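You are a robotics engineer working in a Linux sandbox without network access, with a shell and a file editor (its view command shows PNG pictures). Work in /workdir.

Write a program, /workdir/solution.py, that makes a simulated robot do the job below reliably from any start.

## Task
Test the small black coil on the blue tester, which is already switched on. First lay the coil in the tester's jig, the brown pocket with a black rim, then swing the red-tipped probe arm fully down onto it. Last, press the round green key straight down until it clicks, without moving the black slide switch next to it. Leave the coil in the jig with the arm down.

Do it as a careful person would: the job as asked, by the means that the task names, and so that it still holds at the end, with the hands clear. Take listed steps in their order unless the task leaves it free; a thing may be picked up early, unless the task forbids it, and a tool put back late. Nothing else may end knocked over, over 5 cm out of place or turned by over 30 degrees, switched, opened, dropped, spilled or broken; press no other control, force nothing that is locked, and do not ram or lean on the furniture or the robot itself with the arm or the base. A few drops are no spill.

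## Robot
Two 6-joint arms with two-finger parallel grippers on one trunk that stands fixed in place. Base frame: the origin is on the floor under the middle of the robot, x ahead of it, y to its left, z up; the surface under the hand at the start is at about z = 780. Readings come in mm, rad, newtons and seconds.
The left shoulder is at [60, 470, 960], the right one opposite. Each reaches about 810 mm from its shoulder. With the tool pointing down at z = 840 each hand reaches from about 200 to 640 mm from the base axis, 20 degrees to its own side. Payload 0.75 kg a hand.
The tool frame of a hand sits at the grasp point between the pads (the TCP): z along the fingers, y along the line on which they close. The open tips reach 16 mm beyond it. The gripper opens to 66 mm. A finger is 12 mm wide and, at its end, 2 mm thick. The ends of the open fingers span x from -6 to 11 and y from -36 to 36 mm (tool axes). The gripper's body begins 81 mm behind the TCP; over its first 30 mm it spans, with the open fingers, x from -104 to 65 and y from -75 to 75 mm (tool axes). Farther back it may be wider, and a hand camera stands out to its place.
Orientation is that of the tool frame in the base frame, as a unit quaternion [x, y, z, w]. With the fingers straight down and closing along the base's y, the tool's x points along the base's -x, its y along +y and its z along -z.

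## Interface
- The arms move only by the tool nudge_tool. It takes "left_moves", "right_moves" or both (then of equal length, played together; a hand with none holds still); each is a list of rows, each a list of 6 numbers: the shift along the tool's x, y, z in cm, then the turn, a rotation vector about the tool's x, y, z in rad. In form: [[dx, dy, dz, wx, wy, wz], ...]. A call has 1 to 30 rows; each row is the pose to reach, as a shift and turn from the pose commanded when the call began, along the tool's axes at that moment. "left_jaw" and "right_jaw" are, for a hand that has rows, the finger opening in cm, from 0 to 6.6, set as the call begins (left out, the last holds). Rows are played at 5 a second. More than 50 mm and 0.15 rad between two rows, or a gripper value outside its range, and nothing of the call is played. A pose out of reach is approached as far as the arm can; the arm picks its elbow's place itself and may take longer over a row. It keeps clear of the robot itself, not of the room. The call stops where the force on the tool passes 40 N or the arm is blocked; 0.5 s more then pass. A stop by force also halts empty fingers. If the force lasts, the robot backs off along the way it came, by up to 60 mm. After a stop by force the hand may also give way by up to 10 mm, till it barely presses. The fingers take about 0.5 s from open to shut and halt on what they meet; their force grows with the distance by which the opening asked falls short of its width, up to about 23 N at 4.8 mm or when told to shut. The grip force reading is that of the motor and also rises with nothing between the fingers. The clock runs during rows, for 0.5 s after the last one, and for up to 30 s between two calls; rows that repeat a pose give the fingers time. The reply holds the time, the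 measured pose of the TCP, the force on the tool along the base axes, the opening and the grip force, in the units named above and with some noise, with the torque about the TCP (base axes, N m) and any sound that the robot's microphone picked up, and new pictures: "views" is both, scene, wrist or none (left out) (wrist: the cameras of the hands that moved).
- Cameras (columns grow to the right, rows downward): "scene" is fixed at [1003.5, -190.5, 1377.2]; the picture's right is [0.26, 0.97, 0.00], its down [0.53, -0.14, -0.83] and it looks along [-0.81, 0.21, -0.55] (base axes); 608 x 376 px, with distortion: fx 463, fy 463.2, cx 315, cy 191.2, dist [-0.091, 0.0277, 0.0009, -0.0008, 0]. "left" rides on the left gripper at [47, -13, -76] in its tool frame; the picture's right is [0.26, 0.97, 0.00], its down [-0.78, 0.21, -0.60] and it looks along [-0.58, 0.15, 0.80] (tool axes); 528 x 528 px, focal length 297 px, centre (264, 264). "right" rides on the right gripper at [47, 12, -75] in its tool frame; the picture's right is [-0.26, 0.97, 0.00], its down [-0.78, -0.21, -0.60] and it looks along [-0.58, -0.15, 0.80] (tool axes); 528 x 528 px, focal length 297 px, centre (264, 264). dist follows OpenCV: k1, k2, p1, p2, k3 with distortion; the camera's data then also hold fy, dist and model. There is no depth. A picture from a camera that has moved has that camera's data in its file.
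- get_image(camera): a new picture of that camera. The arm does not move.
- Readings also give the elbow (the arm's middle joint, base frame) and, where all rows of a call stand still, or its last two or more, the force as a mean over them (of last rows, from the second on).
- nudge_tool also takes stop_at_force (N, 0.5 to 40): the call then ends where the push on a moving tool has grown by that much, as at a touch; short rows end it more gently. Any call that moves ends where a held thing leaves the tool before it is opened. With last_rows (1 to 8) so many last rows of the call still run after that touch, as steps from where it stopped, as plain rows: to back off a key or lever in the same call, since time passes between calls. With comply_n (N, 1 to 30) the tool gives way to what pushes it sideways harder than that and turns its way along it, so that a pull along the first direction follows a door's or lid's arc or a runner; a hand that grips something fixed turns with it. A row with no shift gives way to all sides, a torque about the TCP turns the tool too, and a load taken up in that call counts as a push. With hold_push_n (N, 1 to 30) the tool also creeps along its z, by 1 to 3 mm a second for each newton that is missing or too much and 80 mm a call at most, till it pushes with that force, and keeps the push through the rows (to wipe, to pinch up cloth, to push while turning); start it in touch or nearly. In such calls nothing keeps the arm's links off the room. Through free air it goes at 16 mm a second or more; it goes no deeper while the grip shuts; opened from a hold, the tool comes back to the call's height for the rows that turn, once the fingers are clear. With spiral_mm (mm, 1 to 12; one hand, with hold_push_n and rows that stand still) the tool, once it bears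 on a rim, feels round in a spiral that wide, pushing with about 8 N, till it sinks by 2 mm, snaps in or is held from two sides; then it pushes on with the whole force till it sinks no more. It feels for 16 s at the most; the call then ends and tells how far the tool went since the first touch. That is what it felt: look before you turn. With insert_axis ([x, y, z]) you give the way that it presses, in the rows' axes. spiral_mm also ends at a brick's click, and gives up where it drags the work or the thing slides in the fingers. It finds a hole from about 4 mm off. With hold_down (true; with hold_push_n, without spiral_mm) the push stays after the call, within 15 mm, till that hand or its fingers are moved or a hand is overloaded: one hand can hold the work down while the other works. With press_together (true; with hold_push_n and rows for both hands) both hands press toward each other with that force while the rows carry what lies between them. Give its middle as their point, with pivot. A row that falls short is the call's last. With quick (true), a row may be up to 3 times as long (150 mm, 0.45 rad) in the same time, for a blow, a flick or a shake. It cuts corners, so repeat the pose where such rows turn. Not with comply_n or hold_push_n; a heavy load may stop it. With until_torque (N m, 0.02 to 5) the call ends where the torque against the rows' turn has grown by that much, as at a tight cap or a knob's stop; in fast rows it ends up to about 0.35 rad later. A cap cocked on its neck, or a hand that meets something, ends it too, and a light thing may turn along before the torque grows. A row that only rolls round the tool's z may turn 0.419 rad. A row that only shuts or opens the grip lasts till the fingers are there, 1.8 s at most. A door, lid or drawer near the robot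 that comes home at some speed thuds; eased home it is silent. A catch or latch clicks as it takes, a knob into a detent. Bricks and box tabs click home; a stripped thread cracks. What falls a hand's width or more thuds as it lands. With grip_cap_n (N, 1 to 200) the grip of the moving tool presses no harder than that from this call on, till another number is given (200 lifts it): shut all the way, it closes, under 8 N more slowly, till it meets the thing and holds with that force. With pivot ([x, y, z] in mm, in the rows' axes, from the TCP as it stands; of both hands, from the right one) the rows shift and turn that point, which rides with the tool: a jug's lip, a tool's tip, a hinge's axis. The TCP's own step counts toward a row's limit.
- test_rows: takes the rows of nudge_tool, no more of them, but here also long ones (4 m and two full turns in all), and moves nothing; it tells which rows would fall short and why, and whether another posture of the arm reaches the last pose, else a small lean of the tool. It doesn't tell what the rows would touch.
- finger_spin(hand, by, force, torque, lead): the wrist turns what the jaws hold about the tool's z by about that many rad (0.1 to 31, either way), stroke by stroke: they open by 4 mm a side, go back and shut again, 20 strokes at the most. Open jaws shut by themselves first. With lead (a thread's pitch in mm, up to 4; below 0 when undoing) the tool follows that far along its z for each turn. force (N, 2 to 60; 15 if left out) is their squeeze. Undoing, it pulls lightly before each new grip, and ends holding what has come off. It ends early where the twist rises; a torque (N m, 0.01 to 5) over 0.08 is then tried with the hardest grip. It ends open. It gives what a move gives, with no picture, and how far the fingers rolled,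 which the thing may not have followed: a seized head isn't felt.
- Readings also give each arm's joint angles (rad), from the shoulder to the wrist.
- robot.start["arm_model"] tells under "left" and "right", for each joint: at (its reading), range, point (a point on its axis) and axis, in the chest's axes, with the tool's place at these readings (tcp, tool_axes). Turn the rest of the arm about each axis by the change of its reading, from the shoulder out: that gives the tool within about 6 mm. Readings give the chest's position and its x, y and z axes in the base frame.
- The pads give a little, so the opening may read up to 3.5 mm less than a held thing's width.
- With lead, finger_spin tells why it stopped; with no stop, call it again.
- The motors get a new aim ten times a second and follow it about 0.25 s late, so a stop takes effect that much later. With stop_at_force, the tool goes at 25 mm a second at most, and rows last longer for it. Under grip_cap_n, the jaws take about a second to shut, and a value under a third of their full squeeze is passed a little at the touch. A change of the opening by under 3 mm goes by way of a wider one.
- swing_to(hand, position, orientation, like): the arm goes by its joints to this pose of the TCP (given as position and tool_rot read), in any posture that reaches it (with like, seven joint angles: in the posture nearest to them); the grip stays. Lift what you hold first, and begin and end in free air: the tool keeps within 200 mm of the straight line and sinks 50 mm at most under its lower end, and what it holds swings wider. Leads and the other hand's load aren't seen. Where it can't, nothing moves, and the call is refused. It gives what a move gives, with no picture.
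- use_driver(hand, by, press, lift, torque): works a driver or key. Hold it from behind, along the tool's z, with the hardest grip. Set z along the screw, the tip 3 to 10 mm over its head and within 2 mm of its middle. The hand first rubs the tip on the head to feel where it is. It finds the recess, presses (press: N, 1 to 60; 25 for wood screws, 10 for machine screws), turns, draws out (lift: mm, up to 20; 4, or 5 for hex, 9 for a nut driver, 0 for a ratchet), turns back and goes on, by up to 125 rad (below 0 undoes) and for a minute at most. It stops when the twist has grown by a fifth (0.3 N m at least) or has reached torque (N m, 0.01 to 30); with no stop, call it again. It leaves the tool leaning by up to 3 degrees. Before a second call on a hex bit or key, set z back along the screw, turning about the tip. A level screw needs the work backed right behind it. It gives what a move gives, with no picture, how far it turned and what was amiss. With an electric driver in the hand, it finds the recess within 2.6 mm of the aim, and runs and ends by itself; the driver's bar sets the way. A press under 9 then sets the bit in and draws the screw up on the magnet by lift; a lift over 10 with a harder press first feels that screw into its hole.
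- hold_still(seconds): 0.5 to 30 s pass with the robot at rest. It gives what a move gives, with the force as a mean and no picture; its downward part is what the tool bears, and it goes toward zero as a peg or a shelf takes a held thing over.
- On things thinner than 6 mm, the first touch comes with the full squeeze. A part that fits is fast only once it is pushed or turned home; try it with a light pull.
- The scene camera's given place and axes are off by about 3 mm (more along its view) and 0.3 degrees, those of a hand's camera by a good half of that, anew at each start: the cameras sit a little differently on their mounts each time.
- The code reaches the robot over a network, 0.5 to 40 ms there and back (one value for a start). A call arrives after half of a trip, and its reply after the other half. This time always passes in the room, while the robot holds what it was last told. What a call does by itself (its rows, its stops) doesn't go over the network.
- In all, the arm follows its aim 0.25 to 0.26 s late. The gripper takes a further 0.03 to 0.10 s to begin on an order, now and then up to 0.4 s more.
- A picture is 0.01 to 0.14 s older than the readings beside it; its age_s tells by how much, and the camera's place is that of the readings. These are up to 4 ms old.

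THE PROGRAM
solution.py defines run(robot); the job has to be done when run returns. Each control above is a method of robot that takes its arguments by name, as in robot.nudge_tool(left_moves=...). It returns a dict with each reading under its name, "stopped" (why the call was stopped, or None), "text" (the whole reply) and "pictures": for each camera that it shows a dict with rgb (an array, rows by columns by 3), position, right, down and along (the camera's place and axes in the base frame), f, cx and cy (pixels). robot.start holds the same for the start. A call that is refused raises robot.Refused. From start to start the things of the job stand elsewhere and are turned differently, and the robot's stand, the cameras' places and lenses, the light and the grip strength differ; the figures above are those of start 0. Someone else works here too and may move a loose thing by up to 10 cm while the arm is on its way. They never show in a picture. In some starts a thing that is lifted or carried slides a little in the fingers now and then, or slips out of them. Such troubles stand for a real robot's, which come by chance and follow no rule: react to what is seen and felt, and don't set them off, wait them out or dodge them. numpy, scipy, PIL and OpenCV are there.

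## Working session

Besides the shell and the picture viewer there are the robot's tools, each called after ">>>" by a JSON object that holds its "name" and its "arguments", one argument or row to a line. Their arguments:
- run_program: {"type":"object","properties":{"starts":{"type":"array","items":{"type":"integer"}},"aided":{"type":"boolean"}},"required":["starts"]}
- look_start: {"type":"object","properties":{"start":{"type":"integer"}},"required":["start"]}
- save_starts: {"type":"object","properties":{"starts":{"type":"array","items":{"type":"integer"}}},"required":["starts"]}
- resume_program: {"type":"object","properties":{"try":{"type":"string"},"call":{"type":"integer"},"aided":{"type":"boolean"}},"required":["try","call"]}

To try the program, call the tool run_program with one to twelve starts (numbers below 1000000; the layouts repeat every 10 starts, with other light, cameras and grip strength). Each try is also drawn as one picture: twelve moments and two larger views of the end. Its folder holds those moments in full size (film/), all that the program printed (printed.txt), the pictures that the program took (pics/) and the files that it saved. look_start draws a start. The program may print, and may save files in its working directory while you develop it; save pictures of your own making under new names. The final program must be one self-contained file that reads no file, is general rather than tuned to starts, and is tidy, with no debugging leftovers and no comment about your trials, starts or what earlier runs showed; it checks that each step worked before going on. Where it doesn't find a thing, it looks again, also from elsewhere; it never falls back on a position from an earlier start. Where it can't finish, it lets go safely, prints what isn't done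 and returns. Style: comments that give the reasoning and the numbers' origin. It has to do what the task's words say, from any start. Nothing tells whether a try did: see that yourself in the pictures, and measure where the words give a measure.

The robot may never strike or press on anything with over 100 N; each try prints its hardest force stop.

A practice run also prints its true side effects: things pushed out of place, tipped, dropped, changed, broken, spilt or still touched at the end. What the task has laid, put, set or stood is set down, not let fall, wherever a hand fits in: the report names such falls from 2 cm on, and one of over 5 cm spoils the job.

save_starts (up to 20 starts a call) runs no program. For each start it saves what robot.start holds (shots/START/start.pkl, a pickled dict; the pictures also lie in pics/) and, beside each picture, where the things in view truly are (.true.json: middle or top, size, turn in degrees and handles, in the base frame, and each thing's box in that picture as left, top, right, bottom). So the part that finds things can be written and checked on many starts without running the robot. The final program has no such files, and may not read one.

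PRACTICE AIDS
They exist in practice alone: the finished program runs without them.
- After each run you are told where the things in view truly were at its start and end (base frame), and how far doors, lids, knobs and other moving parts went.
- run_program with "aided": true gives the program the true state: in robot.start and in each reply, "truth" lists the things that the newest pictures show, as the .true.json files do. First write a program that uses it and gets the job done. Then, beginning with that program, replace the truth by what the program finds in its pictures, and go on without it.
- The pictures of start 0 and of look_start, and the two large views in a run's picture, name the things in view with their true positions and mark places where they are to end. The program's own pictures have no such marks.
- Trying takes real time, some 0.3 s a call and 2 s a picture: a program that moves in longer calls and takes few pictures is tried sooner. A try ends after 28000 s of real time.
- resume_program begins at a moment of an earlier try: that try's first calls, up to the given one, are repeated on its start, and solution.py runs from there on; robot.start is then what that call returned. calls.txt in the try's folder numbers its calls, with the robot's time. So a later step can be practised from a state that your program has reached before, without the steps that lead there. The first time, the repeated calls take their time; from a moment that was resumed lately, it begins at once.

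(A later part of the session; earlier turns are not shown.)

```bash
cd /workdir && ls && cat build.sh && wc -l src/* && cat src/a_head.py src/b_vision.py
```

```text
build.sh
dev
old
pics
runs
shots
solution.py
src
start0
#!/bin/bash
cd /workdir; cat src/[a-z]_*.py > solution.py
[ "$1" = dev ] && cat dev/hook.py >> solution.py
python3 -c "import ast;ast.parse(open('solution.py').read())"
  153 src/a_head.py
  341 src/b_vision.py
  271 src/c_arm.py
  145 src/d_estimate.py
  183 src/e_plan.py
  334 src/f_job.py
 1427 total
"""Test the coil: lay it in the jig, swing the probe arm down, press the green key.

The arms read their own pose some millimetres and degrees wrong, and the jig leaves the
coil only 3.5 mm a side. So each contact is aimed by a picture from close by, in which
the outlines of a measured model (tester, coil, fingers) are fitted to edges. The same
fits tell the offsets of the arm's joints, which makes the next move land where meant.

The jig lies out of reach of the hand on the coil's side. That hand therefore sets the
coil down on a bare patch of table that both hands reach, and the other one takes over.

Lengths are in mm and angles in rad. A pose is a 4 x 4 matrix, in the base frame unless
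said otherwise.
"""
from collections import namedtuple
from itertools import islice, product

import cv2
import numpy as np
from scipy.ndimage import maximum_filter
from scipy.spatial.transform import Rotation

DEG = np.pi / 180
TABLE_Z = 780.0  # from the robot's description
UP = np.array([0.0, 0.0, 1.0])

# The tester, measured in close pictures. Its frame lies on the table under its middle,
# with x from the jig to the hinge and y from the key to the jig. Rectangles are
# (x0, x1, y0, y1).
CASE, CASE_TOP = (-60, 60, -90, 90), 40.0
PANEL = (-53.4, -2.9, -83.7, 7.0)
DISPLAY, DISPLAY_TOP = (13.0, 41.4, -69.8, -7.1), 42.8
JIG, JIG_FLOOR, JIG_RIM = (-30.5, 2.5, 22.5, 67.5), 42.0, 45.0
SEAT = np.array([-14.0, 45.0, JIG_FLOOR])
KEY, KEY_RADIUS = np.array([-24.0, -58.0, 46.0]), 8.8  # the middle of its top
HINGE = np.array([40.0, 45.0, 70.0])
PROBE_UP = 105 * DEG  # 0 is down on the coil
RED_TIP = ((80.5, 100.2), (-9.0, 9.0), (-3.4, 6.6))  # along the probe arm, across, thick

# The coil, measured likewise: a rounded block on a brass strip, with a grey core between
# two copper terminals on top. Its frame lies under its middle, with x along the strip.
BLOCK, ROUNDING = ((-11.35, 11.35), (-12.0, 12.0), (0.5, 18.5)), 3.0
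STRIP, STRIP_TOP = (-19.0, 19.0, -6.8, 6.8), 1.2
TERMINAL_X, TERMINAL_HALF, CORE_RADIUS, COIL_TOP = 9.6, 1.5, 3.3, 20.0

# A finger, measured in the hand cameras: (tool x, outward from the pad, tool z).
FINGERTIP = np.array([3.1, 0.0, 16.0])
FINGER_EDGES = (((-16.1, 3.9, -24), (-1.9, 0, 16)),
                ((-1.9, 0, 16), (8.1, 0, 16)),
                ((8.1, 1.5, 16), (13.7, 16.4, -14)))
FINGER_HULL = ((-1.9, 0, 16), (8.1, 0, 16), (8.1, 2, 16), (16, 22, -25), (25, 4, -50),
               (25, 30, -50), (25, 6, -68), (20, 35, -68), (-32, 8, -68), (-32, 35, -68))
FULL_OPENING = 66.0


class Setback(Exception):
    """A step did not go as planned; it may be tried again."""


# ------------------------------------------------------------------------- geometry

def unit(vectors):
    return vectors / np.linalg.norm(vectors, axis=-1, keepdims=True)


def wrap(angle, period=2 * np.pi):
    return (angle + period / 2) % period - period / 2


def turn(rotation_vector):
    return cv2.Rodrigues(np.asarray(rotation_vector, float))[0]


def turn_vector(axes):
    return Rotation.from_matrix(axes).as_rotvec()


def frame(place=(0, 0, 0), axes=None):
    pose = np.eye(4)
    pose[:3, 3] = place
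    if axes is not None:
        pose[:3, :3] = axes
    return pose


def inverse(pose):
    return frame(-pose[:3, :3].T @ pose[:3, 3], pose[:3, :3].T)


def apply(pose, points):
    return np.asarray(points, float) @ pose[:3, :3].T + pose[:3, 3]


def raised(pose, height):
    return frame(height * UP) @ pose


def lying(x, y, yaw, z=TABLE_Z):
    """The pose of a thing that stands upright on a level surface."""
    return frame((x, y, z), turn(yaw * UP))


def yaw_of(pose):
    return np.arctan2(pose[1, 0], pose[0, 0])


def apart(first, second):
    """The level distance between two points."""
    return np.hypot(first[0] - second[0], first[1] - second[1])


def between(first, last):
    """Upright poses from one to the other, some 20 mm or 0.2 rad apart."""
    shift, swing = last[:3, 3] - first[:3, 3], wrap(yaw_of(last) - yaw_of(first))
    count = int(2 + max(np.linalg.norm(shift) / 20, abs(swing) / 0.2))
    return [frame(first[:3, 3] + part * shift, turn((yaw_of(first) + part * swing) * UP))
            for part in np.linspace(0, 1, count)]


def fingertips_at(point, heading, lean):
    """The tool pose with the fingertips round `point` and the camera toward `heading`.

    With a lean the fingers point toward the heading, and the hand's body draws back.
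    """
    axes = turn(heading * UP) @ turn((0, -lean, 0)) @ np.diag([1.0, -1.0, -1.0])
    return frame(point - axes @ FINGERTIP, axes)


def corners(rectangle, z):
    """A level rectangle's corners, counter-clockwise from above."""
    x0, x1, y0, y1 = rectangle
    return np.array([(x0, y0, z), (x1, y0, z), (x1, y1, z), (x0, y1, z)], float)


def within(points, rectangle, margin=0.0):
    x0, x1, y0, y1 = rectangle
    x, y = points[..., 0], points[..., 1]
    return (x > x0 - margin) & (x < x1 + margin) & (y > y0 - margin) & (y < y1 + margin)


def grid(rectangle, step, z):
    x0, x1, y0, y1 = rectangle
    x, y = np.meshgrid(np.arange(x0, x1 + step / 2, step), np.arange(y0, y1 + step / 2, step),
                       indexing="ij")
    return np.stack([x, y, np.full(x.shape, float(z))], axis=-1)


def rounded_box(extents, radius):
    """Points whose convex hull is the box with its edges rounded."""
    ball = unit(np.array([d for d in product((-2, -1, 0, 1, 2), repeat=3) if any(d)], float))
    core = np.array(list(product(*[(low + radius, high - radius) for low, high in extents])))
    return (core[:, None] + radius * ball).reshape(-1, 3)


# ------------------------------------------------------------------------- pictures

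class Camera:
    """One picture, with the lens and the pose that took it."""

    def __init__(self, picture):
        axes = np.column_stack([picture[name] for name in ("right", "down", "along")])
        self.pose = frame(picture["position"], Rotation.from_matrix(axes).as_matrix())
        self.focal = np.array([picture["f"], picture.get("fy", picture["f"])])
        self.centre = np.array([picture["cx"], picture["cy"]]) - 0.5  # to array indices
        self.distortion = picture.get("dist")
        rgb = cv2.GaussianBlur(picture["rgb"].astype(np.float32), (0, 0), 0.7)
        # The grey table is the largest bright thing in view. Scaling it to (1, 1, 1)
        # takes out exposure and colour cast; clipped pixels have lost their cast.
        pixels = rgb.reshape(-1, 3)
        pixels = pixels[pixels.max(axis=1) < 250]
        bright = pixels[pixels.min(axis=1) >= np.percentile(pixels.min(axis=1), 75)]
        self.rgb = rgb / np.maximum(np.median(bright, axis=0), 1)
        self.open = np.ones(rgb.shape[:2], np.uint8)  # 0 where something hides the view

    def pixels(self, points):
        """Where points, given in the camera's frame, fall in the picture."""
        xy = np.clip(points[..., :2] / np.maximum(points[..., 2:], 1.0), -20, 20)
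        if self.distortion is not None:
            k1, k2, p1, p2, k3 = self.distortion
            x, y = np.moveaxis(np.clip(xy, -1.2, 1.2), -1, 0)  # beyond the picture anyway
            r2 = x * x + y * y
            radial = 1 + r2 * (k1 + r2 * (k2 + r2 * k3))
            xy = np.stack([x * radial + 2 * p1 * x * y + p2 * (r2 + 2 * x * x),
                           y * radial + 2 * p2 * x * y + p1 * (r2 + 2 * y * y)], axis=-1)
        return xy * self.focal + self.centre

    def project(self, points):
        return self.pixels(apply(inverse(self.pose), points))

    def sample(self, pixels, image=None):
        """The colours at a 2-D array of pixels, and which of them are in plain view."""
        pixels = pixels.astype(np.float32)
        values = cv2.remap(self.rgb if image is None else image, pixels, None,
                           cv2.INTER_LINEAR, borderMode=cv2.BORDER_REPLICATE)
        return values, cv2.remap(self.open, pixels, None, cv2.INTER_NEAREST) > 0

    def hide(self, points, margin):
        """Ignore the pixels that a convex body, given in the camera's frame, covers."""
        hull = cv2.convexHull(np.round(self.pixels(points)).astype(np.int32))
        cv2.fillConvexPoly(self.open, hull, 0)
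        cv2.polylines(self.open, [hull], True, 0, 2 * margin)


def tint(rgb, weights):
    """A colour difference relative to the brightness, so that shade does not change it."""
    return rgb @ np.asarray(weights, np.float32) / (rgb.mean(axis=-1) + 0.15)


WARM, GREEN, RED = (1, 0, -1), (-0.7, 1, -0.3), (1, -1, 0)

# The kinds of edge: weights on (r, g, b) that make the inside higher than the outside,
# and the least step over 2 px, relative to the brightness there. That is about a third
# of what such edges show in a soft picture.
Edge = namedtuple("Edge", "weights least")
EDGES = {
    "panel": Edge((1, 0, 0), 0.10),
    "display": Edge((0.4, 0.4, 0.2), 0.15),
    "jig": Edge((1.2, -0.1, -1), 0.06),
    "key": Edge((-1, 0.7, 0), 0.10),
    "red": Edge((0.7, -1, 0), 0.10),
    "black": Edge((-0.4, -0.4, -0.2), 0.10),
    "brass": Edge((-0.35, 1.35, -1), 0.065),
    "copper": Edge((1, 0, -1), 0.05),
    "core": Edge((0.4, 0.4, 0.2), 0.06),
}


def along_lines(starts, ends, spacing):
    """Evenly spaced points on a chain of lines, and the lines' directions there."""
    starts, ends = np.asarray(starts, float), np.asarray(ends, float)
    lengths = np.linalg.norm(ends - starts, axis=1)
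    total = np.cumsum(lengths)
    count = max(1, round(total[-1] / spacing))
    marks = (np.arange(count) + 0.5) * total[-1] / count
    line = np.searchsorted(total, marks)
    directions = unit(ends[line] - starts[line])
    return ends[line] - (total[line] - marks)[:, None] * directions, directions


def around(polygon, spacing):
    return along_lines(polygon, np.roll(polygon, -1, axis=0), spacing)


def spokes(count):
    angles = np.arange(count) * 2 * np.pi / count
    return np.column_stack([np.cos(angles), np.sin(angles), np.zeros(count)])


def silhouette(body, pose):
    """The corners of a convex body's outline, counter-clockwise as the camera sees it."""
    seen = apply(pose, body)
    flat = (1000 * seen[:, :2] / np.maximum(seen[:, 2:], 1.0)).astype(np.float32)
    return body[cv2.convexHull(flat, clockwise=True, returnPoints=False).ravel()]


def behind(points, polygon, pose):
    """Which points the camera sees inside a convex, counter-clockwise polygon."""
    rays = apply(pose, polygon)
    return (apply(pose, points) @ np.cross(rays, np.roll(rays, -1, axis=0)).T < 0).all(axis=1)


# An outline is a list of (kind, points, directions) in the thing's own frame, running
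# counter-clockwise round the inside. `pose` is that of the thing in the camera's frame.

def tester_outline(pose):
    eye = inverse(pose)[:3, 3]
    # A wall of the jig that faces the camera meets the floor; the others hide its edge.
    floor = corners(JIG, JIG_FLOOR)
    ends = np.roll(floor, -1, axis=0)
    facing = np.cross(ends - floor, eye - floor)[:, 2] > 0
    lift = np.where(facing, 0, JIG_RIM - JIG_FLOOR)[:, None] * UP
    # Of the key only the far half of the top's rim stands against the panel.
    far = spokes(24)[spokes(24) @ (eye - KEY) < KEY_RADIUS]
    return [("panel", *around(corners(PANEL, CASE_TOP), 4)),
            ("display", *around(corners(DISPLAY, DISPLAY_TOP), 4)),
            ("jig", *along_lines(floor + lift, ends + lift, 3)),
            ("key", KEY + KEY_RADIUS * far, np.cross(UP, far))]


BLOCK_BODY = rounded_box(BLOCK, ROUNDING)
COIL_BODY = np.vstack([BLOCK_BODY, corners(STRIP, 0)])
RED_BODY = rounded_box(RED_TIP, ROUNDING)


def coil_outline(pose):
    block, strip = silhouette(BLOCK_BODY, pose), silhouette(corners(STRIP, STRIP_TOP), pose)
    outline = [("core", COIL_TOP * UP + CORE_RADIUS * spokes(12), np.cross(UP, spokes(12)))]
    for kind, polygon, other in (("black", block, strip), ("brass", strip, block)):
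        points, directions = around(polygon, 2)
        free = ~behind(points, other, pose)
        outline.append((kind, points[free], directions[free]))
    for x in (-TERMINAL_X, TERMINAL_X):
        top = (x - TERMINAL_HALF, x + TERMINAL_HALF, -TERMINAL_HALF, TERMINAL_HALF)
        body = np.vstack([corners(top, COIL_TOP), corners(top, BLOCK[2][1])])
        outline.append(("copper", *around(silhouette(body, pose), 1.5)))
    return outline


def red_tip_outline(pose):
    return [("red", *around(silhouette(RED_BODY, pose), 2))]


def on_finger(points, side, opening):
    return (np.asarray(points, float) + (0, opening / 2, 0)) * (1, side, 1)


def finger_outline(opening):
    starts, ends = np.transpose(FINGER_EDGES, (1, 0, 2))
    # One finger is the other's mirror image, so its edges run the other way.
    return [("black", *along_lines(on_finger(a, side, opening), on_finger(b, side, opening), 2))
            for side, a, b in ((-1, starts, ends), (1, ends, starts))]


def probe_pose(angle):
    """The probe arm in the tester's frame, with x from the hinge to the red tip."""
    return frame(HINGE, turn((0, angle, 0)) @ turn(np.pi * UP))


class Trace:
    """An outline as it falls in a picture."""

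    def __init__(self, camera, pose, outline):
        parts = outline(pose)
        self.camera = camera
        self.kinds = np.concatenate([[kind] * len(points) for kind, points, _ in parts])
        self.points = np.vstack([part[1] for part in parts])
        directions = np.vstack([part[2] for part in parts])
        self.px_per_mm = camera.focal[0] / max(apply(pose, self.points)[:, 2].mean(), 60)
        self.at = camera.pixels(apply(pose, self.points))
        along = camera.pixels(apply(pose, self.points + 0.1 * directions)) - self.at
        self.outward = unit(np.column_stack([-along[:, 1], along[:, 0]]) + 1e-9)

    def steps(self, shifts, width):
        """The step across each point after each of its shifts, in units of its least one."""
        middle, across = self.at[:, None] + shifts, width / 2 * self.outward[:, None]
        inner, inner_open = self.camera.sample(middle - across)
        outer, outer_open = self.camera.sample(middle + across)
        weights = [np.divide(*EDGES[kind]) for kind in self.kinds]
        step = np.einsum("nkc,nc->nk", inner - outer, weights)
        return step, (inner + outer).mean(axis=-1) / 2 + 0.15, inner_open & outer_open

    def best_shift(self, reach):
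        """The shift of the whole, up to `reach` px, that meets most edges, and its score."""
        spacing = max(1.0, reach / 16)
        shifts = grid((-reach, reach, -reach, reach), spacing, 0)[..., :2].reshape(-1, 2)
        step, light, visible = self.steps(shifts, 3 + spacing)
        met = np.clip(step / light, 0, 2) * visible
        # Each kind has an equal say: the small marks are the telling ones.
        scores = sum(met[self.kinds == kind].mean(axis=0) for kind in np.unique(self.kinds))
        return shifts[scores.argmax()], scores.max()

    def edges(self, reach):
        """Seek each point's edge up to `reach` px to either side.

        Gives the edges' pixels, which of them were found, and which points are in view.
        """
        offsets = np.arange(-reach - 0.5, reach + 0.6, 0.5)
        step, light, visible = self.steps(offsets[:, None] * self.outward[:, None], 2)
        middle = step[:, 1:-1]
        peaks = (middle >= step[:, :-2]) & (middle > step[:, 2:]) & visible[:, 1:-1]
        nearness = 1 - 0.5 * np.abs(offsets[1:-1]) / reach
        rows, best = np.arange(len(step)), 1 + np.argmax(middle * peaks * nearness, axis=1)
        before, peak, after = (step[rows, best + k] for k in (-1, 0, 1))
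        vertex = 0.25 * (before - after) / np.minimum(before - 2 * peak + after, -1e-6)
        return (self.at + (offsets[best] + vertex)[:, None] * self.outward,
                peaks[rows, best - 1] & (peak > light[rows, best]), visible[:, len(offsets) // 2])


def solve(misses, guess, mean, cov, scale):
    """Gauss-Newton on pixel misses and a Gaussian prior; misses beyond `scale` fade out."""
    state, prior = guess.copy(), np.linalg.inv(cov)
    probes = np.diag(1e-2 * np.sqrt(np.diag(cov)))
    for _ in range(3):
        miss = misses(state)
        slopes = np.column_stack([(misses(state + d) - miss) / d.sum() for d in probes])
        weighted = slopes.T / (1 + (miss / scale) ** 2) / max(scale, 1.0) ** 2
        information = weighted @ slopes + prior
        state -= np.linalg.solve(information, weighted @ miss + prior @ (state - mean))
    return state, np.linalg.inv(information)


# `matched` counts the outline points that end within 1.2 px of an edge, and `share`
# gives their part of those in view, for each kind of edge.
Fit = namedtuple("Fit", "state cov matched share")


def refine(camera, placing, outline, mean, cov, guess, slack):
    """Draw an outline that is within 3 mm or `slack` px of its edges onto them."""
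    reach = max(slack, 3 * Trace(camera, placing(guess), outline).px_per_mm)
    # Blur and glare shift all edges in or out by some 0.4 px. That is fitted too, as
    # the last unknown, so that it does not pass for a change of distance.
    state, mean, cov = np.append(guess, 0.0), np.append(mean, 0.0), np.pad(cov, (0, 1))
    cov[-1, -1] = 0.4 ** 2
    for span in (reach, reach * 0.7, reach / 2, reach / 4, 0):
        span = max(2, round(span))
        trace = Trace(camera, placing(state[:-1]), outline)
        edges, found, in_view = trace.edges(span)

        def misses(s):
            pixels = camera.pixels(apply(placing(s[:-1]), trace.points))
            return ((pixels - edges) * trace.outward).sum(axis=1)[found] + s[-1]

        state, fitted_cov = solve(misses, state, mean, cov, span / 3)
    matched = trace.kinds[found][np.abs(misses(state)) < 1.2]
    share = {kind: np.sum(matched == kind) / max(np.sum(trace.kinds[in_view] == kind), 6)
             for kind in EDGES}
    return Fit(state[:-1], fitted_cov[:-1, :-1], len(matched), share)


def fit_outline(camera, placing, outline, mean, cov, reach, guesses=None, slack=4):
    """Fit a state to a picture; `placing(state)` is the thing's pose in the camera's frame.

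    Each guess is first shifted in the picture by up to `reach` mm, since edges alone
    would lock on their neighbours. The two that do best, and the mean itself, are refined.
    """
    def shifted(guess, trace, shift):
        def misses(s):
            return (camera.pixels(apply(placing(s), trace.points)) - trace.at - shift).ravel()

        return solve(misses, guess, guess, cov, 10)[0]

    ranking = []
    for guess in [mean] if guesses is None else guesses:
        trace = Trace(camera, placing(guess), outline)
        shift, score = trace.best_shift(reach * trace.px_per_mm)
        ranking.append((score, (guess, trace, shift)))
    ranking.sort(key=lambda entry: -entry[0])
    starts = [mean] + [shifted(*start) for _, start in ranking[:2]]
    return max((refine(camera, placing, outline, mean, cov, start, slack) for start in starts),
               key=lambda fit: sum(fit.share.values()))


WORKSPACE = (150, 750, -600, 600)  # the part of the table that the hands reach, and a rim


def spot_tester(camera):
    """Search the whole table for the tester's colours; gives (x, y, yaw) or None."""
    step = 4.0
    cells = grid(WORKSPACE, step, TABLE_Z + CASE_TOP)
    rgb, visible = camera.sample(camera.project(cells))
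    # Each colour counts fully from about the tint that it has in a pale picture.
    warm = tint(rgb, WARM)
    colours = np.stack([-warm / 0.25, warm / 0.35, tint(rgb, GREEN) / 0.35], axis=-1)
    colours = (np.clip(colours, 0, 1) * visible[..., None]).astype(np.float32)
    colours = np.pad(colours, ((30, 30), (30, 30), (0, 0)))
    best, best_score = None, 1.2  # of 3 at most; one colour alone gives up to 1
    for yaw in np.arange(72) * 5 * DEG:
        local = grid((-120, 120, -120, 120), step, 0) @ turn(yaw * UP)
        jig = within(local, JIG)
        key = np.linalg.norm(local[..., :2] - KEY[:2], axis=-1) < KEY_RADIUS
        blue = within(local, CASE) & ~(within(local, PANEL) | within(local, DISPLAY, 4)
                                       | within(local, JIG, 5))
        near = within(local, CASE, 12)
        pattern = np.stack([part / part.sum() - (near & ~part) / (near & ~part).sum()
                            for part in (blue, jig, key)], axis=-1).astype(np.float32)
        scores = cv2.matchTemplate(colours, pattern, cv2.TM_CCORR)
        if scores.max() > best_score:
            best_score = scores.max()
            best = np.array([*cells.reshape(-1, 3)[scores.argmax(), :2], yaw])
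    return best


def looks_bare(camera, cells):
    """Which of these points the picture shows as bare table: grey, light and smooth."""
    light = cv2.GaussianBlur(np.log(camera.rgb.mean(axis=-1) + 0.1), (0, 0), 1.0)
    slope = maximum_filter(np.hypot(*np.gradient(light)), 3)
    pixels = camera.project(cells)
    rgb, visible = camera.sample(pixels)
    # Shadows halve the light at most; stains tint it by under 0.2 and change it by
    # under 5 % a pixel.
    return (visible & (rgb.mean(axis=-1) > 0.4) & (np.abs(tint(rgb, WARM)) < 0.2)
            & (camera.sample(pixels, slope)[0] < 0.05))


def spot_dark_blocks(camera):
    """Points of the table where something dark of the coil's size stands, the best first."""
    cells = grid(WORKSPACE, 2.0, TABLE_Z + COIL_TOP / 2)
    rgb, visible = camera.sample(camera.project(cells))
    light = rgb.mean(axis=-1)
    # 18 mm lie within the block from any side; the opening removes its glinting core.
    block = cv2.blur(cv2.morphologyEx(light, cv2.MORPH_OPEN, np.ones((7, 7))), (9, 9))

    def ring(image):  # at 34 mm it clears the coil even in a slanting view
        return np.array([np.roll(image, shift, (0, 1))
                         for shift in np.round(17 * spokes(16)[:, :2]).astype(int)])

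    # A low rank allows for a neighbour on one side, not for the corner of a dark thing.
    surround = np.sort(ring(cv2.blur(light * visible, (3, 3))), axis=0)[5]
    contrast = (surround - block) / (surround + 0.15)
    contrast *= cv2.erode(np.uint8(visible), np.ones((5, 5)))
    peaks = (contrast == maximum_filter(contrast, 13)) & (contrast > 0.2)
    scores = contrast * (0.2 + ring(looks_bare(camera, cells)).mean(axis=0))
    return list(cells[peaks][np.argsort(-scores[peaks])] - COIL_TOP / 2 * UP)
```

```bash
cd /workdir && cat src/c_arm.py src/d_estimate.py
```

```text
# ----------------------------------------------------------------------------- arms

JOINTS = [0, 1, 3, 4, 5, 6]  # the third of the seven readings is no joint on these arms
# Measured by moving to and fro: each joint's stiffness (N m/rad), and the torque that
# the readings show while it creeps forward or backward against its friction (N m).
# Uncorrected, that friction leaves the tool up to 20 mm off in height.
STIFFNESS = np.array([150.0, 145.0, 190.0, 80.0, 75.0, 15.0])
FRICTION_FORWARD = np.array([-0.3, -1.85, -1.55, -0.09, -0.31, -0.03])
FRICTION_BACKWARD = np.array([0.3, 3.3, 2.0, 0.09, 0.31, 0.03])
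WRIST = np.array([0.0, 0.0, -200.0])  # in the tool frame, from the arm model
# The links span 606 mm. Nearer to that, friction alone reads as the 40 N of a force stop.
WRIST_REACH = 589.0
# Heights for the fingertips: over the open cartons, and over the tallest thing, a bottle.
CLEAR_Z, TRAVEL_Z = TABLE_Z + 120, TABLE_Z + 240


class Link:
    """Passes calls to the robot; keeps the newest readings and all that was heard."""

    def __init__(self, robot):
        self.robot = robot
        self.readings = dict(robot.start)
        self.heard = ""

    def call(self, control, **arguments):
        reply = getattr(self.robot, control)(**arguments)
        self.readings.update(reply)
        self.heard += str(reply.get("heard", ""))
        return reply

    def picture(self, camera):
        return self.call("get_image", camera=camera)["pictures"][camera]


class Arm:
    """One arm, moved in true poses: those of its joint readings plus `offsets`."""

    def __init__(self, link, side, offsets):
        self.link, self.side, self.offsets = link, side, offsets
        start = link.robot.start
        model = start["arm_model"][side]
        chest = frame(start["chest position"], np.transpose(start["chest axes"]))
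        self.rest = np.array(model["at"])[JOINTS]
        self.limits = np.array(model["range"])[JOINTS]
        self.points = apply(chest, model["point"])[JOINTS]
        self.axes = unit(np.array(model["axis"])[JOINTS] @ chest[:3, :3].T)
        self.tool = chest @ frame(model["tcp"], turn(turn_vector(np.transpose(model["tool_axes"]))))
        self.shoulder = self.points[1]
        self.mount_error = None  # of the hand camera's place, in the tool frame
        # Rows count from the commanded pose, which no reading tells. It is kept track of,
        # and corrected by how the last few moves landed, which also takes up the sag.
        self.commanded, self.landings = self.joints(), 0

    def read(self, name):
        return np.array(self.link.readings[f"{self.side}_{name}"])

    @property
    def opening(self):
        return float(self.read("gripper_width"))

    def chain(self, joints):
        """The tool's pose at these joint angles, and the joints' axes and points."""
        motion, axes, points = np.eye(4), [], []
        for axis, point, angle in zip(self.axes, self.points, joints - self.rest):
            axes.append(motion[:3, :3] @ axis)
            points.append(apply(motion, point))
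            rotation = turn(axis * angle)
            motion = motion @ frame(point - rotation @ point, rotation)
        return motion @ self.tool, np.array(axes), np.array(points)

    def forward(self, joints):
        return self.chain(joints)[0]

    def jacobian(self, joints, point=(0, 0, 0)):
        """How a point of the tool shifts and turns with each joint."""
        pose, axes, points = self.chain(joints)
        return np.vstack([np.cross(axes, apply(pose, point) - points).T, axes.T])

    def joints_for(self, pose, seed):
        joints = np.array(seed, float)
        for _ in range(40):
            now = self.forward(joints)
            error = np.append(pose[:3, 3] - now[:3, 3], turn_vector(pose[:3, :3] @ now[:3, :3].T))
            change = np.linalg.lstsq(self.jacobian(joints), error, rcond=None)[0]
            if np.abs(change).max() < 1e-5:
                return joints
            joints += change * min(1, 0.3 / np.abs(change).max())
        return None

    def joints(self):
        """The joint readings, refined by the tool's pose, which is given more finely."""
        pose = frame(self.read("position"), Rotation.from_quat(self.read("tool_rot")).as_matrix())
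        rough = self.read("joint angles")[JOINTS]
        fine = self.joints_for(pose, rough)
        return rough if fine is None else fine

    def pose(self):
        return self.forward(self.joints() + self.offsets)

    def posture(self, pose, spare=15.0):
        """The joint angles that reach a pose with the elbow up, or None.

        A plan leaves `spare` mm of reach, and as many 1/75 rad at the joints' stops,
        for the corrections that the pictures will bring.
        """
        wrist = apply(pose, WRIST)
        if not 220 + spare < np.linalg.norm(wrist - self.shoulder) < WRIST_REACH - spare:
            return None
        seed = self.rest.copy()
        seed[0] += self.axes[0, 2] * wrap(self.bearing(wrist) - self.bearing(apply(self.tool, WRIST)))
        twist = self.forward(seed)[:3, :3].T @ pose[:3, :3]
        seed[5] += np.arctan2(twist[1, 0], twist[0, 0]) * np.sign(self.axes[5] @ self.tool[:3, 2])
        joints = self.joints_for(pose, seed)
        if joints is None:
            return None
        joints[5] = wrap(joints[5])
        margin = min(np.min(joints - self.limits[:, 0]), np.min(self.limits[:, 1] - joints))
        return joints if margin > spare / 75 else None

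    def bearing(self, point):
        return np.arctan2(point[1] - self.shoulder[1], point[0] - self.shoulder[0])

    def drawn_in(self, pose):
        """The pose, shifted level toward the shoulder as far as the reach demands."""
        out = apply(pose, WRIST) - self.shoulder
        allowed = np.sqrt(max((WRIST_REACH - 14) ** 2 - out[2] ** 2, 0))
        excess = max(0, 1 - allowed / np.linalg.norm(out[:2]))
        return frame((*(-excess * out[:2]), 0)) @ pose

    def path(self, poses, step):
        """True joint angles along straight lines through the poses, `step` mm apart."""
        path = [self.joints() + self.offsets]
        for pose in poses:
            first, last = path[-1], self.posture(pose, spare=0)
            if last is None:
                raise Setback(f"the {self.side} hand does not reach its goal")
            start = self.forward(first)[:3, 3]
            count = int(1 + max(np.linalg.norm(pose[:3, 3] - start) / step,
                                np.abs(last - first).max() / 0.12))
            for part in np.arange(1, count + 1) / count:
                # Blending the joints turns the wrist the way round that its stops allow.
                blend = first + part * (last - first)
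                on_line = frame(start + part * (pose[:3, 3] - start), self.forward(blend)[:3, :3])
                joints = self.joints_for(on_line if part == 1 else self.drawn_in(on_line), blend)
                path.append(blend if joints is None else joints)

    def command(self, joints, change):
        """What to command so that the joints, moving by `change`, come to rest as given."""
        friction = np.where(change > 0, FRICTION_FORWARD, FRICTION_BACKWARD)
        # A joint that is to stay put is held in the middle of its dead band.
        friction = np.where(np.abs(change) < 3e-4, (FRICTION_FORWARD + FRICTION_BACKWARD) / 2,
                            friction)
        return joints - friction / STIFFNESS

    def play(self, commands, **options):
        """Send commanded joint angles as rows of poses."""
        rows = [self.forward(self.commanded)]
        for joints in commands:
            before = rows[-1]
            shift = inverse(before) @ self.forward(joints)
            rotation = turn_vector(shift[:3, :3])
            # A row may be 50 mm and 0.15 rad long.
            count = int(1 + max(np.linalg.norm(shift[:3, 3]) / 47, np.linalg.norm(rotation) / 0.14))
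            rows += [before @ frame(shift[:3, 3] * k / count, turn(rotation * k / count))
                     for k in range(1, count + 1)]
        try:
            for first in range(0, len(rows) - 1, 20):  # 20 rows turn by less than half a turn
                shifts = [inverse(rows[first]) @ row for row in rows[first + 1:first + 21]]
                options[f"{self.side}_moves"] = [
                    np.append(shift[:3, 3] / 10, turn_vector(shift[:3, :3])).tolist()
                    for shift in shifts]
                stopped = self.link.call("nudge_tool", **options)["stopped"]
                if stopped:
                    raise Setback(f"the {self.side} arm was stopped: {stopped}")
        except (Setback, self.link.robot.Refused):
            # The torques tell roughly where the command now lies; the readings put the
            # friction's force at the wrist.
            joints = self.joints()
            load = np.append(self.read("ft_force") / 1000, self.read("torque"))
            self.commanded = joints - self.jacobian(joints, WRIST).T @ load / STIFFNESS
            self.landings = 0
            raise
        self.commanded = commands[-1]

    def move(self, *poses, step=30.0, in_contact=False):
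        """Go through the poses, `step` mm a row."""
        path = self.path(poses, step) - self.offsets
        self.play([self.command(*row) for row in zip(path[1:], np.diff(path, axis=0))])
        if not in_contact:
            self.landings = min(self.landings + 1, 3)
            self.commanded = self.commanded + (self.joints() - path[-1]) / self.landings

    def miss(self, pose):
        """How far the worse of the two fingertips is from where `pose` would put it."""
        tips = FINGERTIP + np.outer((-0.5, 0.5), (0, self.opening, 0))
        return np.linalg.norm(apply(pose, tips) - apply(self.pose(), tips), axis=1).max()

    def settle(self, pose):
        """Move to within 3 mm of a pose; each call lands some 1.5 mm off along each axis."""
        for _ in range(5):
            miss = self.miss(pose)
            if miss > 3:
                # A small step would stick in the friction, so it is taken with a run-up.
                self.move(*([pose @ frame((0, 0, -10))] if miss < 8 else []), pose, step=8)

    def above(self, pose):
        """The poses by which the hand leaves a place upward."""
        z = apply(pose, FINGERTIP)[2]
        return [self.drawn_in(raised(pose, level - z)) for level in (CLEAR_Z, TRAVEL_Z)
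                if level > z + 10]

    def travel(self, pose):
        """Go to a pose by way of the height at which nothing is in the way."""
        detour = self.above(self.pose()) + self.above(pose)[::-1] if self.miss(pose) > 20 else []
        self.move(*detour, pose, step=40)

    def overview(self, point):
        """A high pose from which the camera sees a point, leaning out as far as need be."""
        bearing = self.bearing(point)
        for lean in np.arange(0, 31, 10) * DEG:
            # The fingers hide what lies beyond their tips; 6 degrees ahead is in the clear.
            back = (TRAVEL_Z - point[2]) * np.tan(lean + 6 * DEG)
            tips = (point[0] - back * np.cos(bearing), point[1] - back * np.sin(bearing), TRAVEL_Z)
            pose = fingertips_at(tips, bearing + np.pi, -lean)
            if self.posture(pose) is not None:
                break
        return self.drawn_in(pose)

    def park(self):
        """Wait high on the arm's own side, out of the other's way and the cameras' view."""
        tips = (300, 0.8 * self.shoulder[1], TRAVEL_Z)
        pose = fingertips_at(tips, self.bearing(tips) + np.pi, 0)
        if self.miss(pose) > 40:
            self.travel(pose)

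    def grip(self, opening, cap=200.0):
        """Set the fingers, pressing with `cap` N at most, and wait for them."""
        # They may start 0.5 s late and take a second under a cap.
        self.play([self.command(self.joints(), np.zeros(6))] * 6, grip_cap_n=cap,
                  **{f"{self.side}_jaw": opening / 10})

    def look(self):
        picture = self.link.picture(self.side)
        if self.mount_error is None:
            self.check_mount(Camera(picture))
        return HandCamera(self, picture)

    def check_mount(self, camera):
        """Find where the camera truly sits by the fingers' edges; it is some 2 mm off."""
        mount = inverse(self.forward(self.joints())) @ camera.pose
        fit = fit_outline(camera, lambda error: inverse(frame(error) @ mount),
                          lambda _: finger_outline(self.opening), np.zeros(3), np.eye(3) * 4, 5)
        self.mount_error = fit.state if fit.share["black"] > 0.6 else np.zeros(3)


class HandCamera(Camera):
    """A hand camera's picture, put at the arm's true pose and with the fingers masked."""

    def __init__(self, arm, picture):
        super().__init__(picture)
        self.arm, self.joints = arm, arm.joints()
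        self.mount = frame(arm.mount_error) @ inverse(arm.forward(self.joints)) @ self.pose
        self.pose = self.pose_with(arm.offsets)
        for side in (-1, 1):
            self.hide(apply(inverse(self.mount), on_finger(FINGER_HULL, side, arm.opening)), 3)

    def pose_with(self, offsets):
        return self.arm.forward(self.joints + offsets) @ self.mount


# ----------------------------------------------------------------- where things are

# The state that the pictures refine: both arms' joint offsets, then the tester's x, y
# and yaw. The offsets are of a few degrees, and vary a little with the posture.
SLOTS = {"left": slice(0, 6), "right": slice(6, 12), "tester": slice(12, 15)}
OFFSET_SPREAD = np.array([1.0, 1.0, 1.5, 2.0, 3.0, 2.5]) * DEG
OFFSET_DRIFT = np.array([0.1, 0.1, 0.15, 0.3, 0.3, 0.3]) * DEG
ANY_YAW = np.arange(12) * 15 * DEG  # both ends of the coil look alike


def nudged(coil, change):
    """A coil's pose, shifted along and turned about its own axes through its middle."""
    middle = COIL_TOP / 2 * UP
    return coil @ frame(middle + change[:3], turn(change[3:])) @ frame(-middle)


def on_tester(coil):
    return coil[2, 3] > TABLE_Z + CASE_TOP / 2


def shows_coil(fit, kinds=("core", "copper", "black")):
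    """The coil meets over 80 % of these edges on average, and other dark things 70 % at most."""
    return np.mean([fit.share[kind] for kind in kinds]) > 0.77


class Estimate:
    """What the pictures have told so far about the arms' offsets and the tester."""

    def __init__(self):
        self.state = np.zeros(15)
        self.cov = np.diag([*OFFSET_SPREAD, *OFFSET_SPREAD, 1, 1, 1]) ** 2
        self.tester_known = False
        self.calibrated = set()  # the arms whose cameras have seen the tester
        self.dice = np.random.default_rng(0)

    @property
    def tester(self):
        return lying(*self.state[SLOTS["tester"]])

    @property
    def seat(self):
        """The coil's pose in the jig."""
        return self.tester @ lying(*SEAT[:2], np.pi / 2, SEAT[2])

    def off_seat(self, coil):
        """How far a coil is from the seat, along the jig and across it."""
        return np.abs(apply(inverse(self.seat), coil[:3, 3])[:2])

    def find_tester(self, camera, spread):
        """Search a picture for the tester, trusting the camera's pose to `spread` mm."""
        place = spot_tester(camera)
        if place is not None:
            fit = fit_outline(camera, lambda s: inverse(camera.pose) @ lying(*s), tester_outline,
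                              place, np.diag([10, 10, 0.1]) ** 2, 8)
            slots = SLOTS["tester"]
            self.state[slots] = fit.state
            self.cov[slots], self.cov[:, slots] = 0, 0
            self.cov[slots, slots] = np.diag([spread, spread, spread / 6 * DEG]) ** 2
            self.tester_known, self.calibrated = True, set()

    def drifted(self, arm):
        cov, slots = self.cov.copy(), SLOTS[arm.side]
        cov[slots, slots] += np.diag(OFFSET_DRIFT ** 2)
        return cov

    def adopt(self, fit, camera):
        self.state[:], self.cov = fit.state[:15], fit.cov[:15, :15]
        camera.pose = camera.pose_with(camera.arm.offsets)

    def see_tester(self, camera):
        """Refine the estimate by a hand's picture of the tester."""
        slots, tester, cov = SLOTS[camera.arm.side], SLOTS["tester"], self.drifted(camera.arm)
        # If the estimate is too far off to start from, starts are drawn from around it.
        for count, widening in ((0, 0), (20, 1), (40, 1.5), (40, 3)):
            scatter = self.dice.multivariate_normal(np.zeros(15), cov, count)
            fit = fit_outline(
                camera, lambda s: inverse(camera.pose_with(s[slots])) @ lying(*s[tester]),
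                tester_outline, self.state, cov, 14,
                [self.state, *(self.state + widening * scatter)], slack=11)
            note('tester', camera, fit)
            # A true fit meets all sides of the two bright rectangles; a false one misses one.
            if fit.matched > 45 and min(fit.share["panel"], fit.share["display"]) > 0.85:
                self.adopt(fit, camera)
                self.calibrated.add(camera.arm)
                return
        self.tester_known = False
        raise Setback("the tester is not to be seen where it was")

    def see_coil(self, camera, near, reach, yaws=(-15 * DEG, 0, 15 * DEG)):
        """The pose of the coil, standing within `reach` mm of `near`, or None."""
        slots, near = SLOTS[camera.arm.side], lying(*near[:2, 3], yaw_of(near), near[2, 3])
        cov = np.pad(self.drifted(camera.arm), (0, 6))
        # On the tester it may rest on the jig's rim, 3 mm high; on the table it is level.
        give = 1.5 if on_tester(near) else 0.4
        cov[15:, 15:] = np.diag([reach, reach, give, 2 * give * DEG, 2 * give * DEG, 1]) ** 2
        mean = np.append(self.state, np.zeros(6))
        fit = fit_outline(camera, lambda s: inverse(camera.pose_with(s[slots])) @ nudged(near, s[15:]),
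                          coil_outline, mean, cov, reach, [np.append(mean[:-1], yaw) for yaw in yaws])
        coil = nudged(near, fit.state[15:])
        note('coil', camera, fit, coil)
        if on_tester(near):  # the block's black does not stand out against it
            found = (shows_coil(fit, ("core", "copper"))
                     and within(apply(inverse(self.tester), coil[:3, 3]), CASE))
        else:
            found = shows_coil(fit)
        if not found:
            return None
        self.adopt(fit, camera)
        return coil

    def find_coil(self, camera):
        """Search a hand's picture for the coil, on the tester and on the table."""
        tiles = apply(self.tester, grid((-40, 40, -67.5, 67.5), 45, JIG_FLOOR).reshape(-1, 3))
        places = [(point, 25) for point in tiles] + [(p, 15) for p in spot_dark_blocks(camera)[:4]]
        for point, reach in places:
            if camera.sample(camera.project(point[None, None]))[1].all():
                coil = self.see_coil(camera, frame(point), reach, ANY_YAW)
                if coil is not None:
                    return coil
        return None

    def see_probe(self, camera):
        """The probe arm's angle, to about a degree, or None if its red tip does not show."""
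        fit = fit_outline(
            camera, lambda s: inverse(camera.pose) @ self.tester @ probe_pose(s[0]) @ frame(s[1:]),
            red_tip_outline, np.array([PROBE_UP / 2, 0, 0, 0]), np.diag([2, 0.5, 1, 0.5]) ** 2, 5,
            [np.array([angle, 0, 0, 0]) for angle in np.linspace(0, PROBE_UP, 22)])
        note('probe', camera, fit)
        found = fit.share["red"] > 0.75 and fit.matched > 15
        return np.clip(fit.state[0], 0, PROBE_UP) if found else None


def see_held(camera, held):
    """Measure how the coil sits in the fingers, given how it last did, and mask it."""
    across = np.abs(held[1, :3])  # the pads fix it along this axis, and leave it to turn about it
    spread = np.append(4 - 3 * across, (2 + 3 * across) * DEG)
    fit = fit_outline(camera, lambda s: inverse(camera.mount) @ nudged(held, s), coil_outline,
                      np.zeros(6), np.diag(spread) ** 2, 9)
    note('held', camera, fit, nudged(held, fit.state))
    if shows_coil(fit):
        held = nudged(held, fit.state)
    camera.hide(apply(inverse(camera.mount) @ held, COIL_BODY), 4)
    return held
```

```bash
cd /workdir && cat src/e_plan.py
```

```text
# ------------------------------------------------------------------------- planning

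MAP_STEP = 5.0
MAP = grid(WORKSPACE, MAP_STEP, TABLE_Z)
# The robot's own platform ends at x = 160, 40 mm over the table; it keeps 20 mm off that.
PLATFORM_X, PLATFORM_TOP = 180.0, 60.0

GRIP_OPENING = 40.0  # 8 mm a side round the block
# Upright, the hand's body would meet the raised probe arm. With the camera toward the
# hinge and this lean it clears it by 30 mm, and the camera looks down into the jig.
JIG_LEAN = 20 * DEG
# The coil is carried as low as the way allows, so that it would not fall far: over the
# bare table, over the tester's controls, or over the cartons. It may slide down by SLIDE.
CARRY_HEIGHTS, SLIDE = (22.0, 68.0, 125.0), 10.0
# In the tester's frame: the table before the jig, 33 mm from the coil to the case, and
# the middle of the bare strip before the tester, which the case hides from the scene camera.
THRESHOLD, FORECOURT = (-105.0, 45.0, 0.0), (-120.0, -20.0, 0.0)

# The hand closes on the coil's sides for a `turn` of 0 or 180 degrees from the coil's
# axis to the hand's heading, and on its ends for 90 or 270.
Grip = namedtuple("Grip", "arm turn lean")
# The coil is carried `height` over the table to `goal`; from there into the jig, if so said.
Plan = namedtuple("Plan", "grip height goal into_jig")


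def gripping(grip, coil):
    # Low on the block; on its ends, 5 mm over the strip's rivets and the jig's rim.
    height = 5.5 + 2.5 * abs(np.sin(grip.turn))
    return fingertips_at(coil[:3, 3] + height * UP, yaw_of(coil) + grip.turn, grip.lean)


def facing(grip, pose, tester):
    """The coil at this place, turned so that the hand's camera is toward the hinge."""
    return frame(pose[:3, 3], turn((yaw_of(tester) - grip.turn) * UP))


def at_height(pose, height):
    return raised(pose, TABLE_Z + height - pose[2, 3])


def distances(cells):
    """For each cell of the map, the distance to the nearest of these."""
    return MAP_STEP * cv2.distanceTransform(np.uint8(~cells), cv2.DIST_L2, 5)


def wider_than(cells, width):
    square = np.ones((round(width / MAP_STEP),) * 2)
    return cv2.morphologyEx(np.uint8(cells), cv2.MORPH_OPEN, square) > 0


def cell_of(points):
    cells = np.round((points - MAP[0, 0])[..., :2] / MAP_STEP)
    return tuple(np.clip(cells, 0, np.array(MAP.shape[:2]) - 1).astype(int).T)


class Room:
    """What stands on the table, to judge how much room a pose leaves the hand."""

    def __init__(self, cameras, tester, coil):
        at_coil = np.linalg.norm(MAP[..., :2] - coil[:2, 3], axis=-1) < 28

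        def filled(height):
            # A point is free if any picture shows bare table through it. A white label
            # is too small to count as table.
            return ~np.any([wider_than(looks_bare(camera, MAP + height * UP) | at_coil, 25)
                            for camera in cameras], axis=0)

        clutter = wider_than(filled(0), 15)  # a speck of dirt is no thing
        tall = wider_than(clutter & filled(30), 20)
        # Toward the robot the table ends in a low, straight lip, with nothing beyond.
        rows = (~clutter).mean(axis=1)
        off = (rows < 0.3 * rows.max()) & (np.arange(len(rows)) < rows.argmax())
        edge = MAP[np.flatnonzero(off).max(initial=0), 0, 0]
        local = apply(inverse(tester), MAP)
        self.footing = distances(clutter | (MAP[..., 0] <= edge) | within(local, CASE))
        elsewhere = (MAP[..., 0] > edge + 15) & ~within(local, CASE, 12)
        self.layers = [(height, distances(cells)) for height, cells in (
            (10, MAP[..., 0] <= edge),
            (PLATFORM_TOP, MAP[..., 0] <= PLATFORM_X),
            (30, clutter & elsewhere),
            (97, tall & elsewhere),  # taken to be as high as the open cartons
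            (CASE_TOP - 2, within(local, CASE)),
            (50, within(local, (-35, -12, -68, -5))),  # the key and the slide switch
            (80, within(local, (28, 52, 33, 57))),  # the hinge
            (175, within(local, (40, 72, 34, 56))))]  # the raised probe arm

    def round_discs(self, centres, radii):
        """The least level gap from these discs to whatever comes within 5 mm of their height."""
        cells = cell_of(centres)
        return min(np.where(centres[:, 2] < TABLE_Z + height + 5, gaps[cells] - radii, 99).min()
                   for height, gaps in self.layers)

    def round_hand(self, tool, opening):
        # Discs (tool x, y, z, radius) that cover fingers, rail, camera and motor housing.
        discs = np.array([(x, side * (opening / 2 + y), z, radius) for side in (-1, 1)
                          for x, y, z, radius in ((3, 1, 16, 5), (0, 8, -14, 12), (0, 15, -45, 22))]
                         + [(0, y, -81, 25) for y in (-55, 0, 55)]
                         + [(47, 0, -66, 25), (-50, 0, -81, 22), (-82, 0, -81, 22)])
        return self.round_discs(apply(tool, discs[:, :3]), discs[:, 3])

    def round_load(self, grip, coil):
        return min(self.round_hand(gripping(grip, coil), 24),
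                   self.round_discs(coil[None, :3, 3] - SLIDE * UP, 20))


class Planner:
    """Chooses how to take the coil, and where to carry it."""

    def __init__(self, room, tester, arms, placer):
        self.room, self.tester, self.arms, self.placer = room, tester, arms, placer

    def gap(self, grip, coil, spare=15.0):
        """The room round the open hand at the coil; none if the arm does not get there."""
        tool = gripping(grip, coil)
        if grip.arm.posture(raised(tool, 25), spare) is None:
            return -np.inf
        return self.room.round_hand(tool, GRIP_OPENING)

    def height(self, grip, coil, goal):
        """The lowest clear carrying height, or None if the wrist's stop is in the way."""
        ends = [grip.arm.posture(grip.arm.drawn_in(gripping(grip, pose))) for pose in (coil, goal)]
        if ends[0] is None or ends[1] is None or abs(ends[1][5] - ends[0][5]) > np.pi:
            return None
        for height in CARRY_HEIGHTS:
            gaps = [self.room.round_load(grip, at_height(pose, height)) for pose in between(coil, goal)]
            # A tight start need only not get tighter.
            if min(gaps) >= min(8, gaps[0] - 2) and gaps[-1] > 0:
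                return height
        return None

    def insertion(self, coil, least_gap, spare):
        """A plan by which the hand at the jig takes the coil straight there, or None."""
        grips = [Grip(self.placer, turn_, JIG_LEAN) for turn_ in (90 * DEG, 270 * DEG)]
        for grip in sorted(grips, key=lambda g: abs(wrap(yaw_of(coil) + g.turn - yaw_of(self.tester)))):
            if self.gap(grip, coil, spare) > least_gap:
                start = coil if on_tester(coil) else self.tester @ frame(THRESHOLD)
                goal = facing(grip, start, self.tester)
                height = CARRY_HEIGHTS[1] if on_tester(coil) else self.height(grip, coil, goal)
                if height is not None:
                    return Plan(grip, height, goal, True)
        return None

    def grips(self, coil):
        """The grips that take the coil as it stands, the best first."""
        options = []
        for arm, quarter, lean in product(self.arms, range(4), (0, 20 * DEG)):
            grip = Grip(arm, quarter * np.pi / 2, lean)
            gap = self.gap(grip, coil)
            if gap > -15:  # the discs are some 5 mm fatter than the hand, and so is the clutter
                # 25 mm of room are plenty; then upright, mid-range and on the sides is best.
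                roll = arm.posture(raised(gripping(grip, coil), 25))[5]
                options.append((min(gap, 25) - 20 * lean - abs(roll) - 2 * (quarter % 2), grip))
        return [grip for _, grip in sorted(options, key=lambda option: -option[0])]

    def handovers(self, grip, coil):
        """Plans to set the coil down where the hand at the jig takes it with ease."""
        threshold = apply(self.tester, THRESHOLD)
        points = MAP[::4, ::4][self.room.footing[::4, ::4] > 40]
        points = [point for point in points if apart(point, threshold) < 250]
        # Near the straight way, and rather near its start, where the giver has reach to spare.
        for point in sorted(points, key=lambda p: 1.1 * apart(p, coil[:3, 3]) + apart(p, threshold)):
            # The taker's heading is best between the tester's and its own bearing.
            heading = yaw_of(self.tester) + 0.3 * wrap(self.placer.bearing(point) - yaw_of(self.tester))
            yaw = yaw_of(coil) + wrap(heading + np.pi / 2 - yaw_of(coil), np.pi)
            for swing in (0, 25 * DEG, -25 * DEG, np.pi):
                goal = lying(*point[:2], yaw + swing)
                taken = self.gap(grip, goal, 25) > 15 and self.insertion(goal, 18, 35)
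                height = self.height(grip, coil, goal) if taken else None
                if height is not None:
                    yield height + taken.height, Plan(grip, height, goal, False)
                    break

    def plan(self, coil):
        plan = self.insertion(coil, 0 if on_tester(coil) else 6, 15)
        if plan is not None:
            return plan
        for grip in self.grips(coil):
            options = list(islice(self.handovers(grip, coil), 15))
            if options:
                return min(options, key=lambda option: option[0])[1]
        raise Setback("no hand has the room and the reach to move the coil")
```

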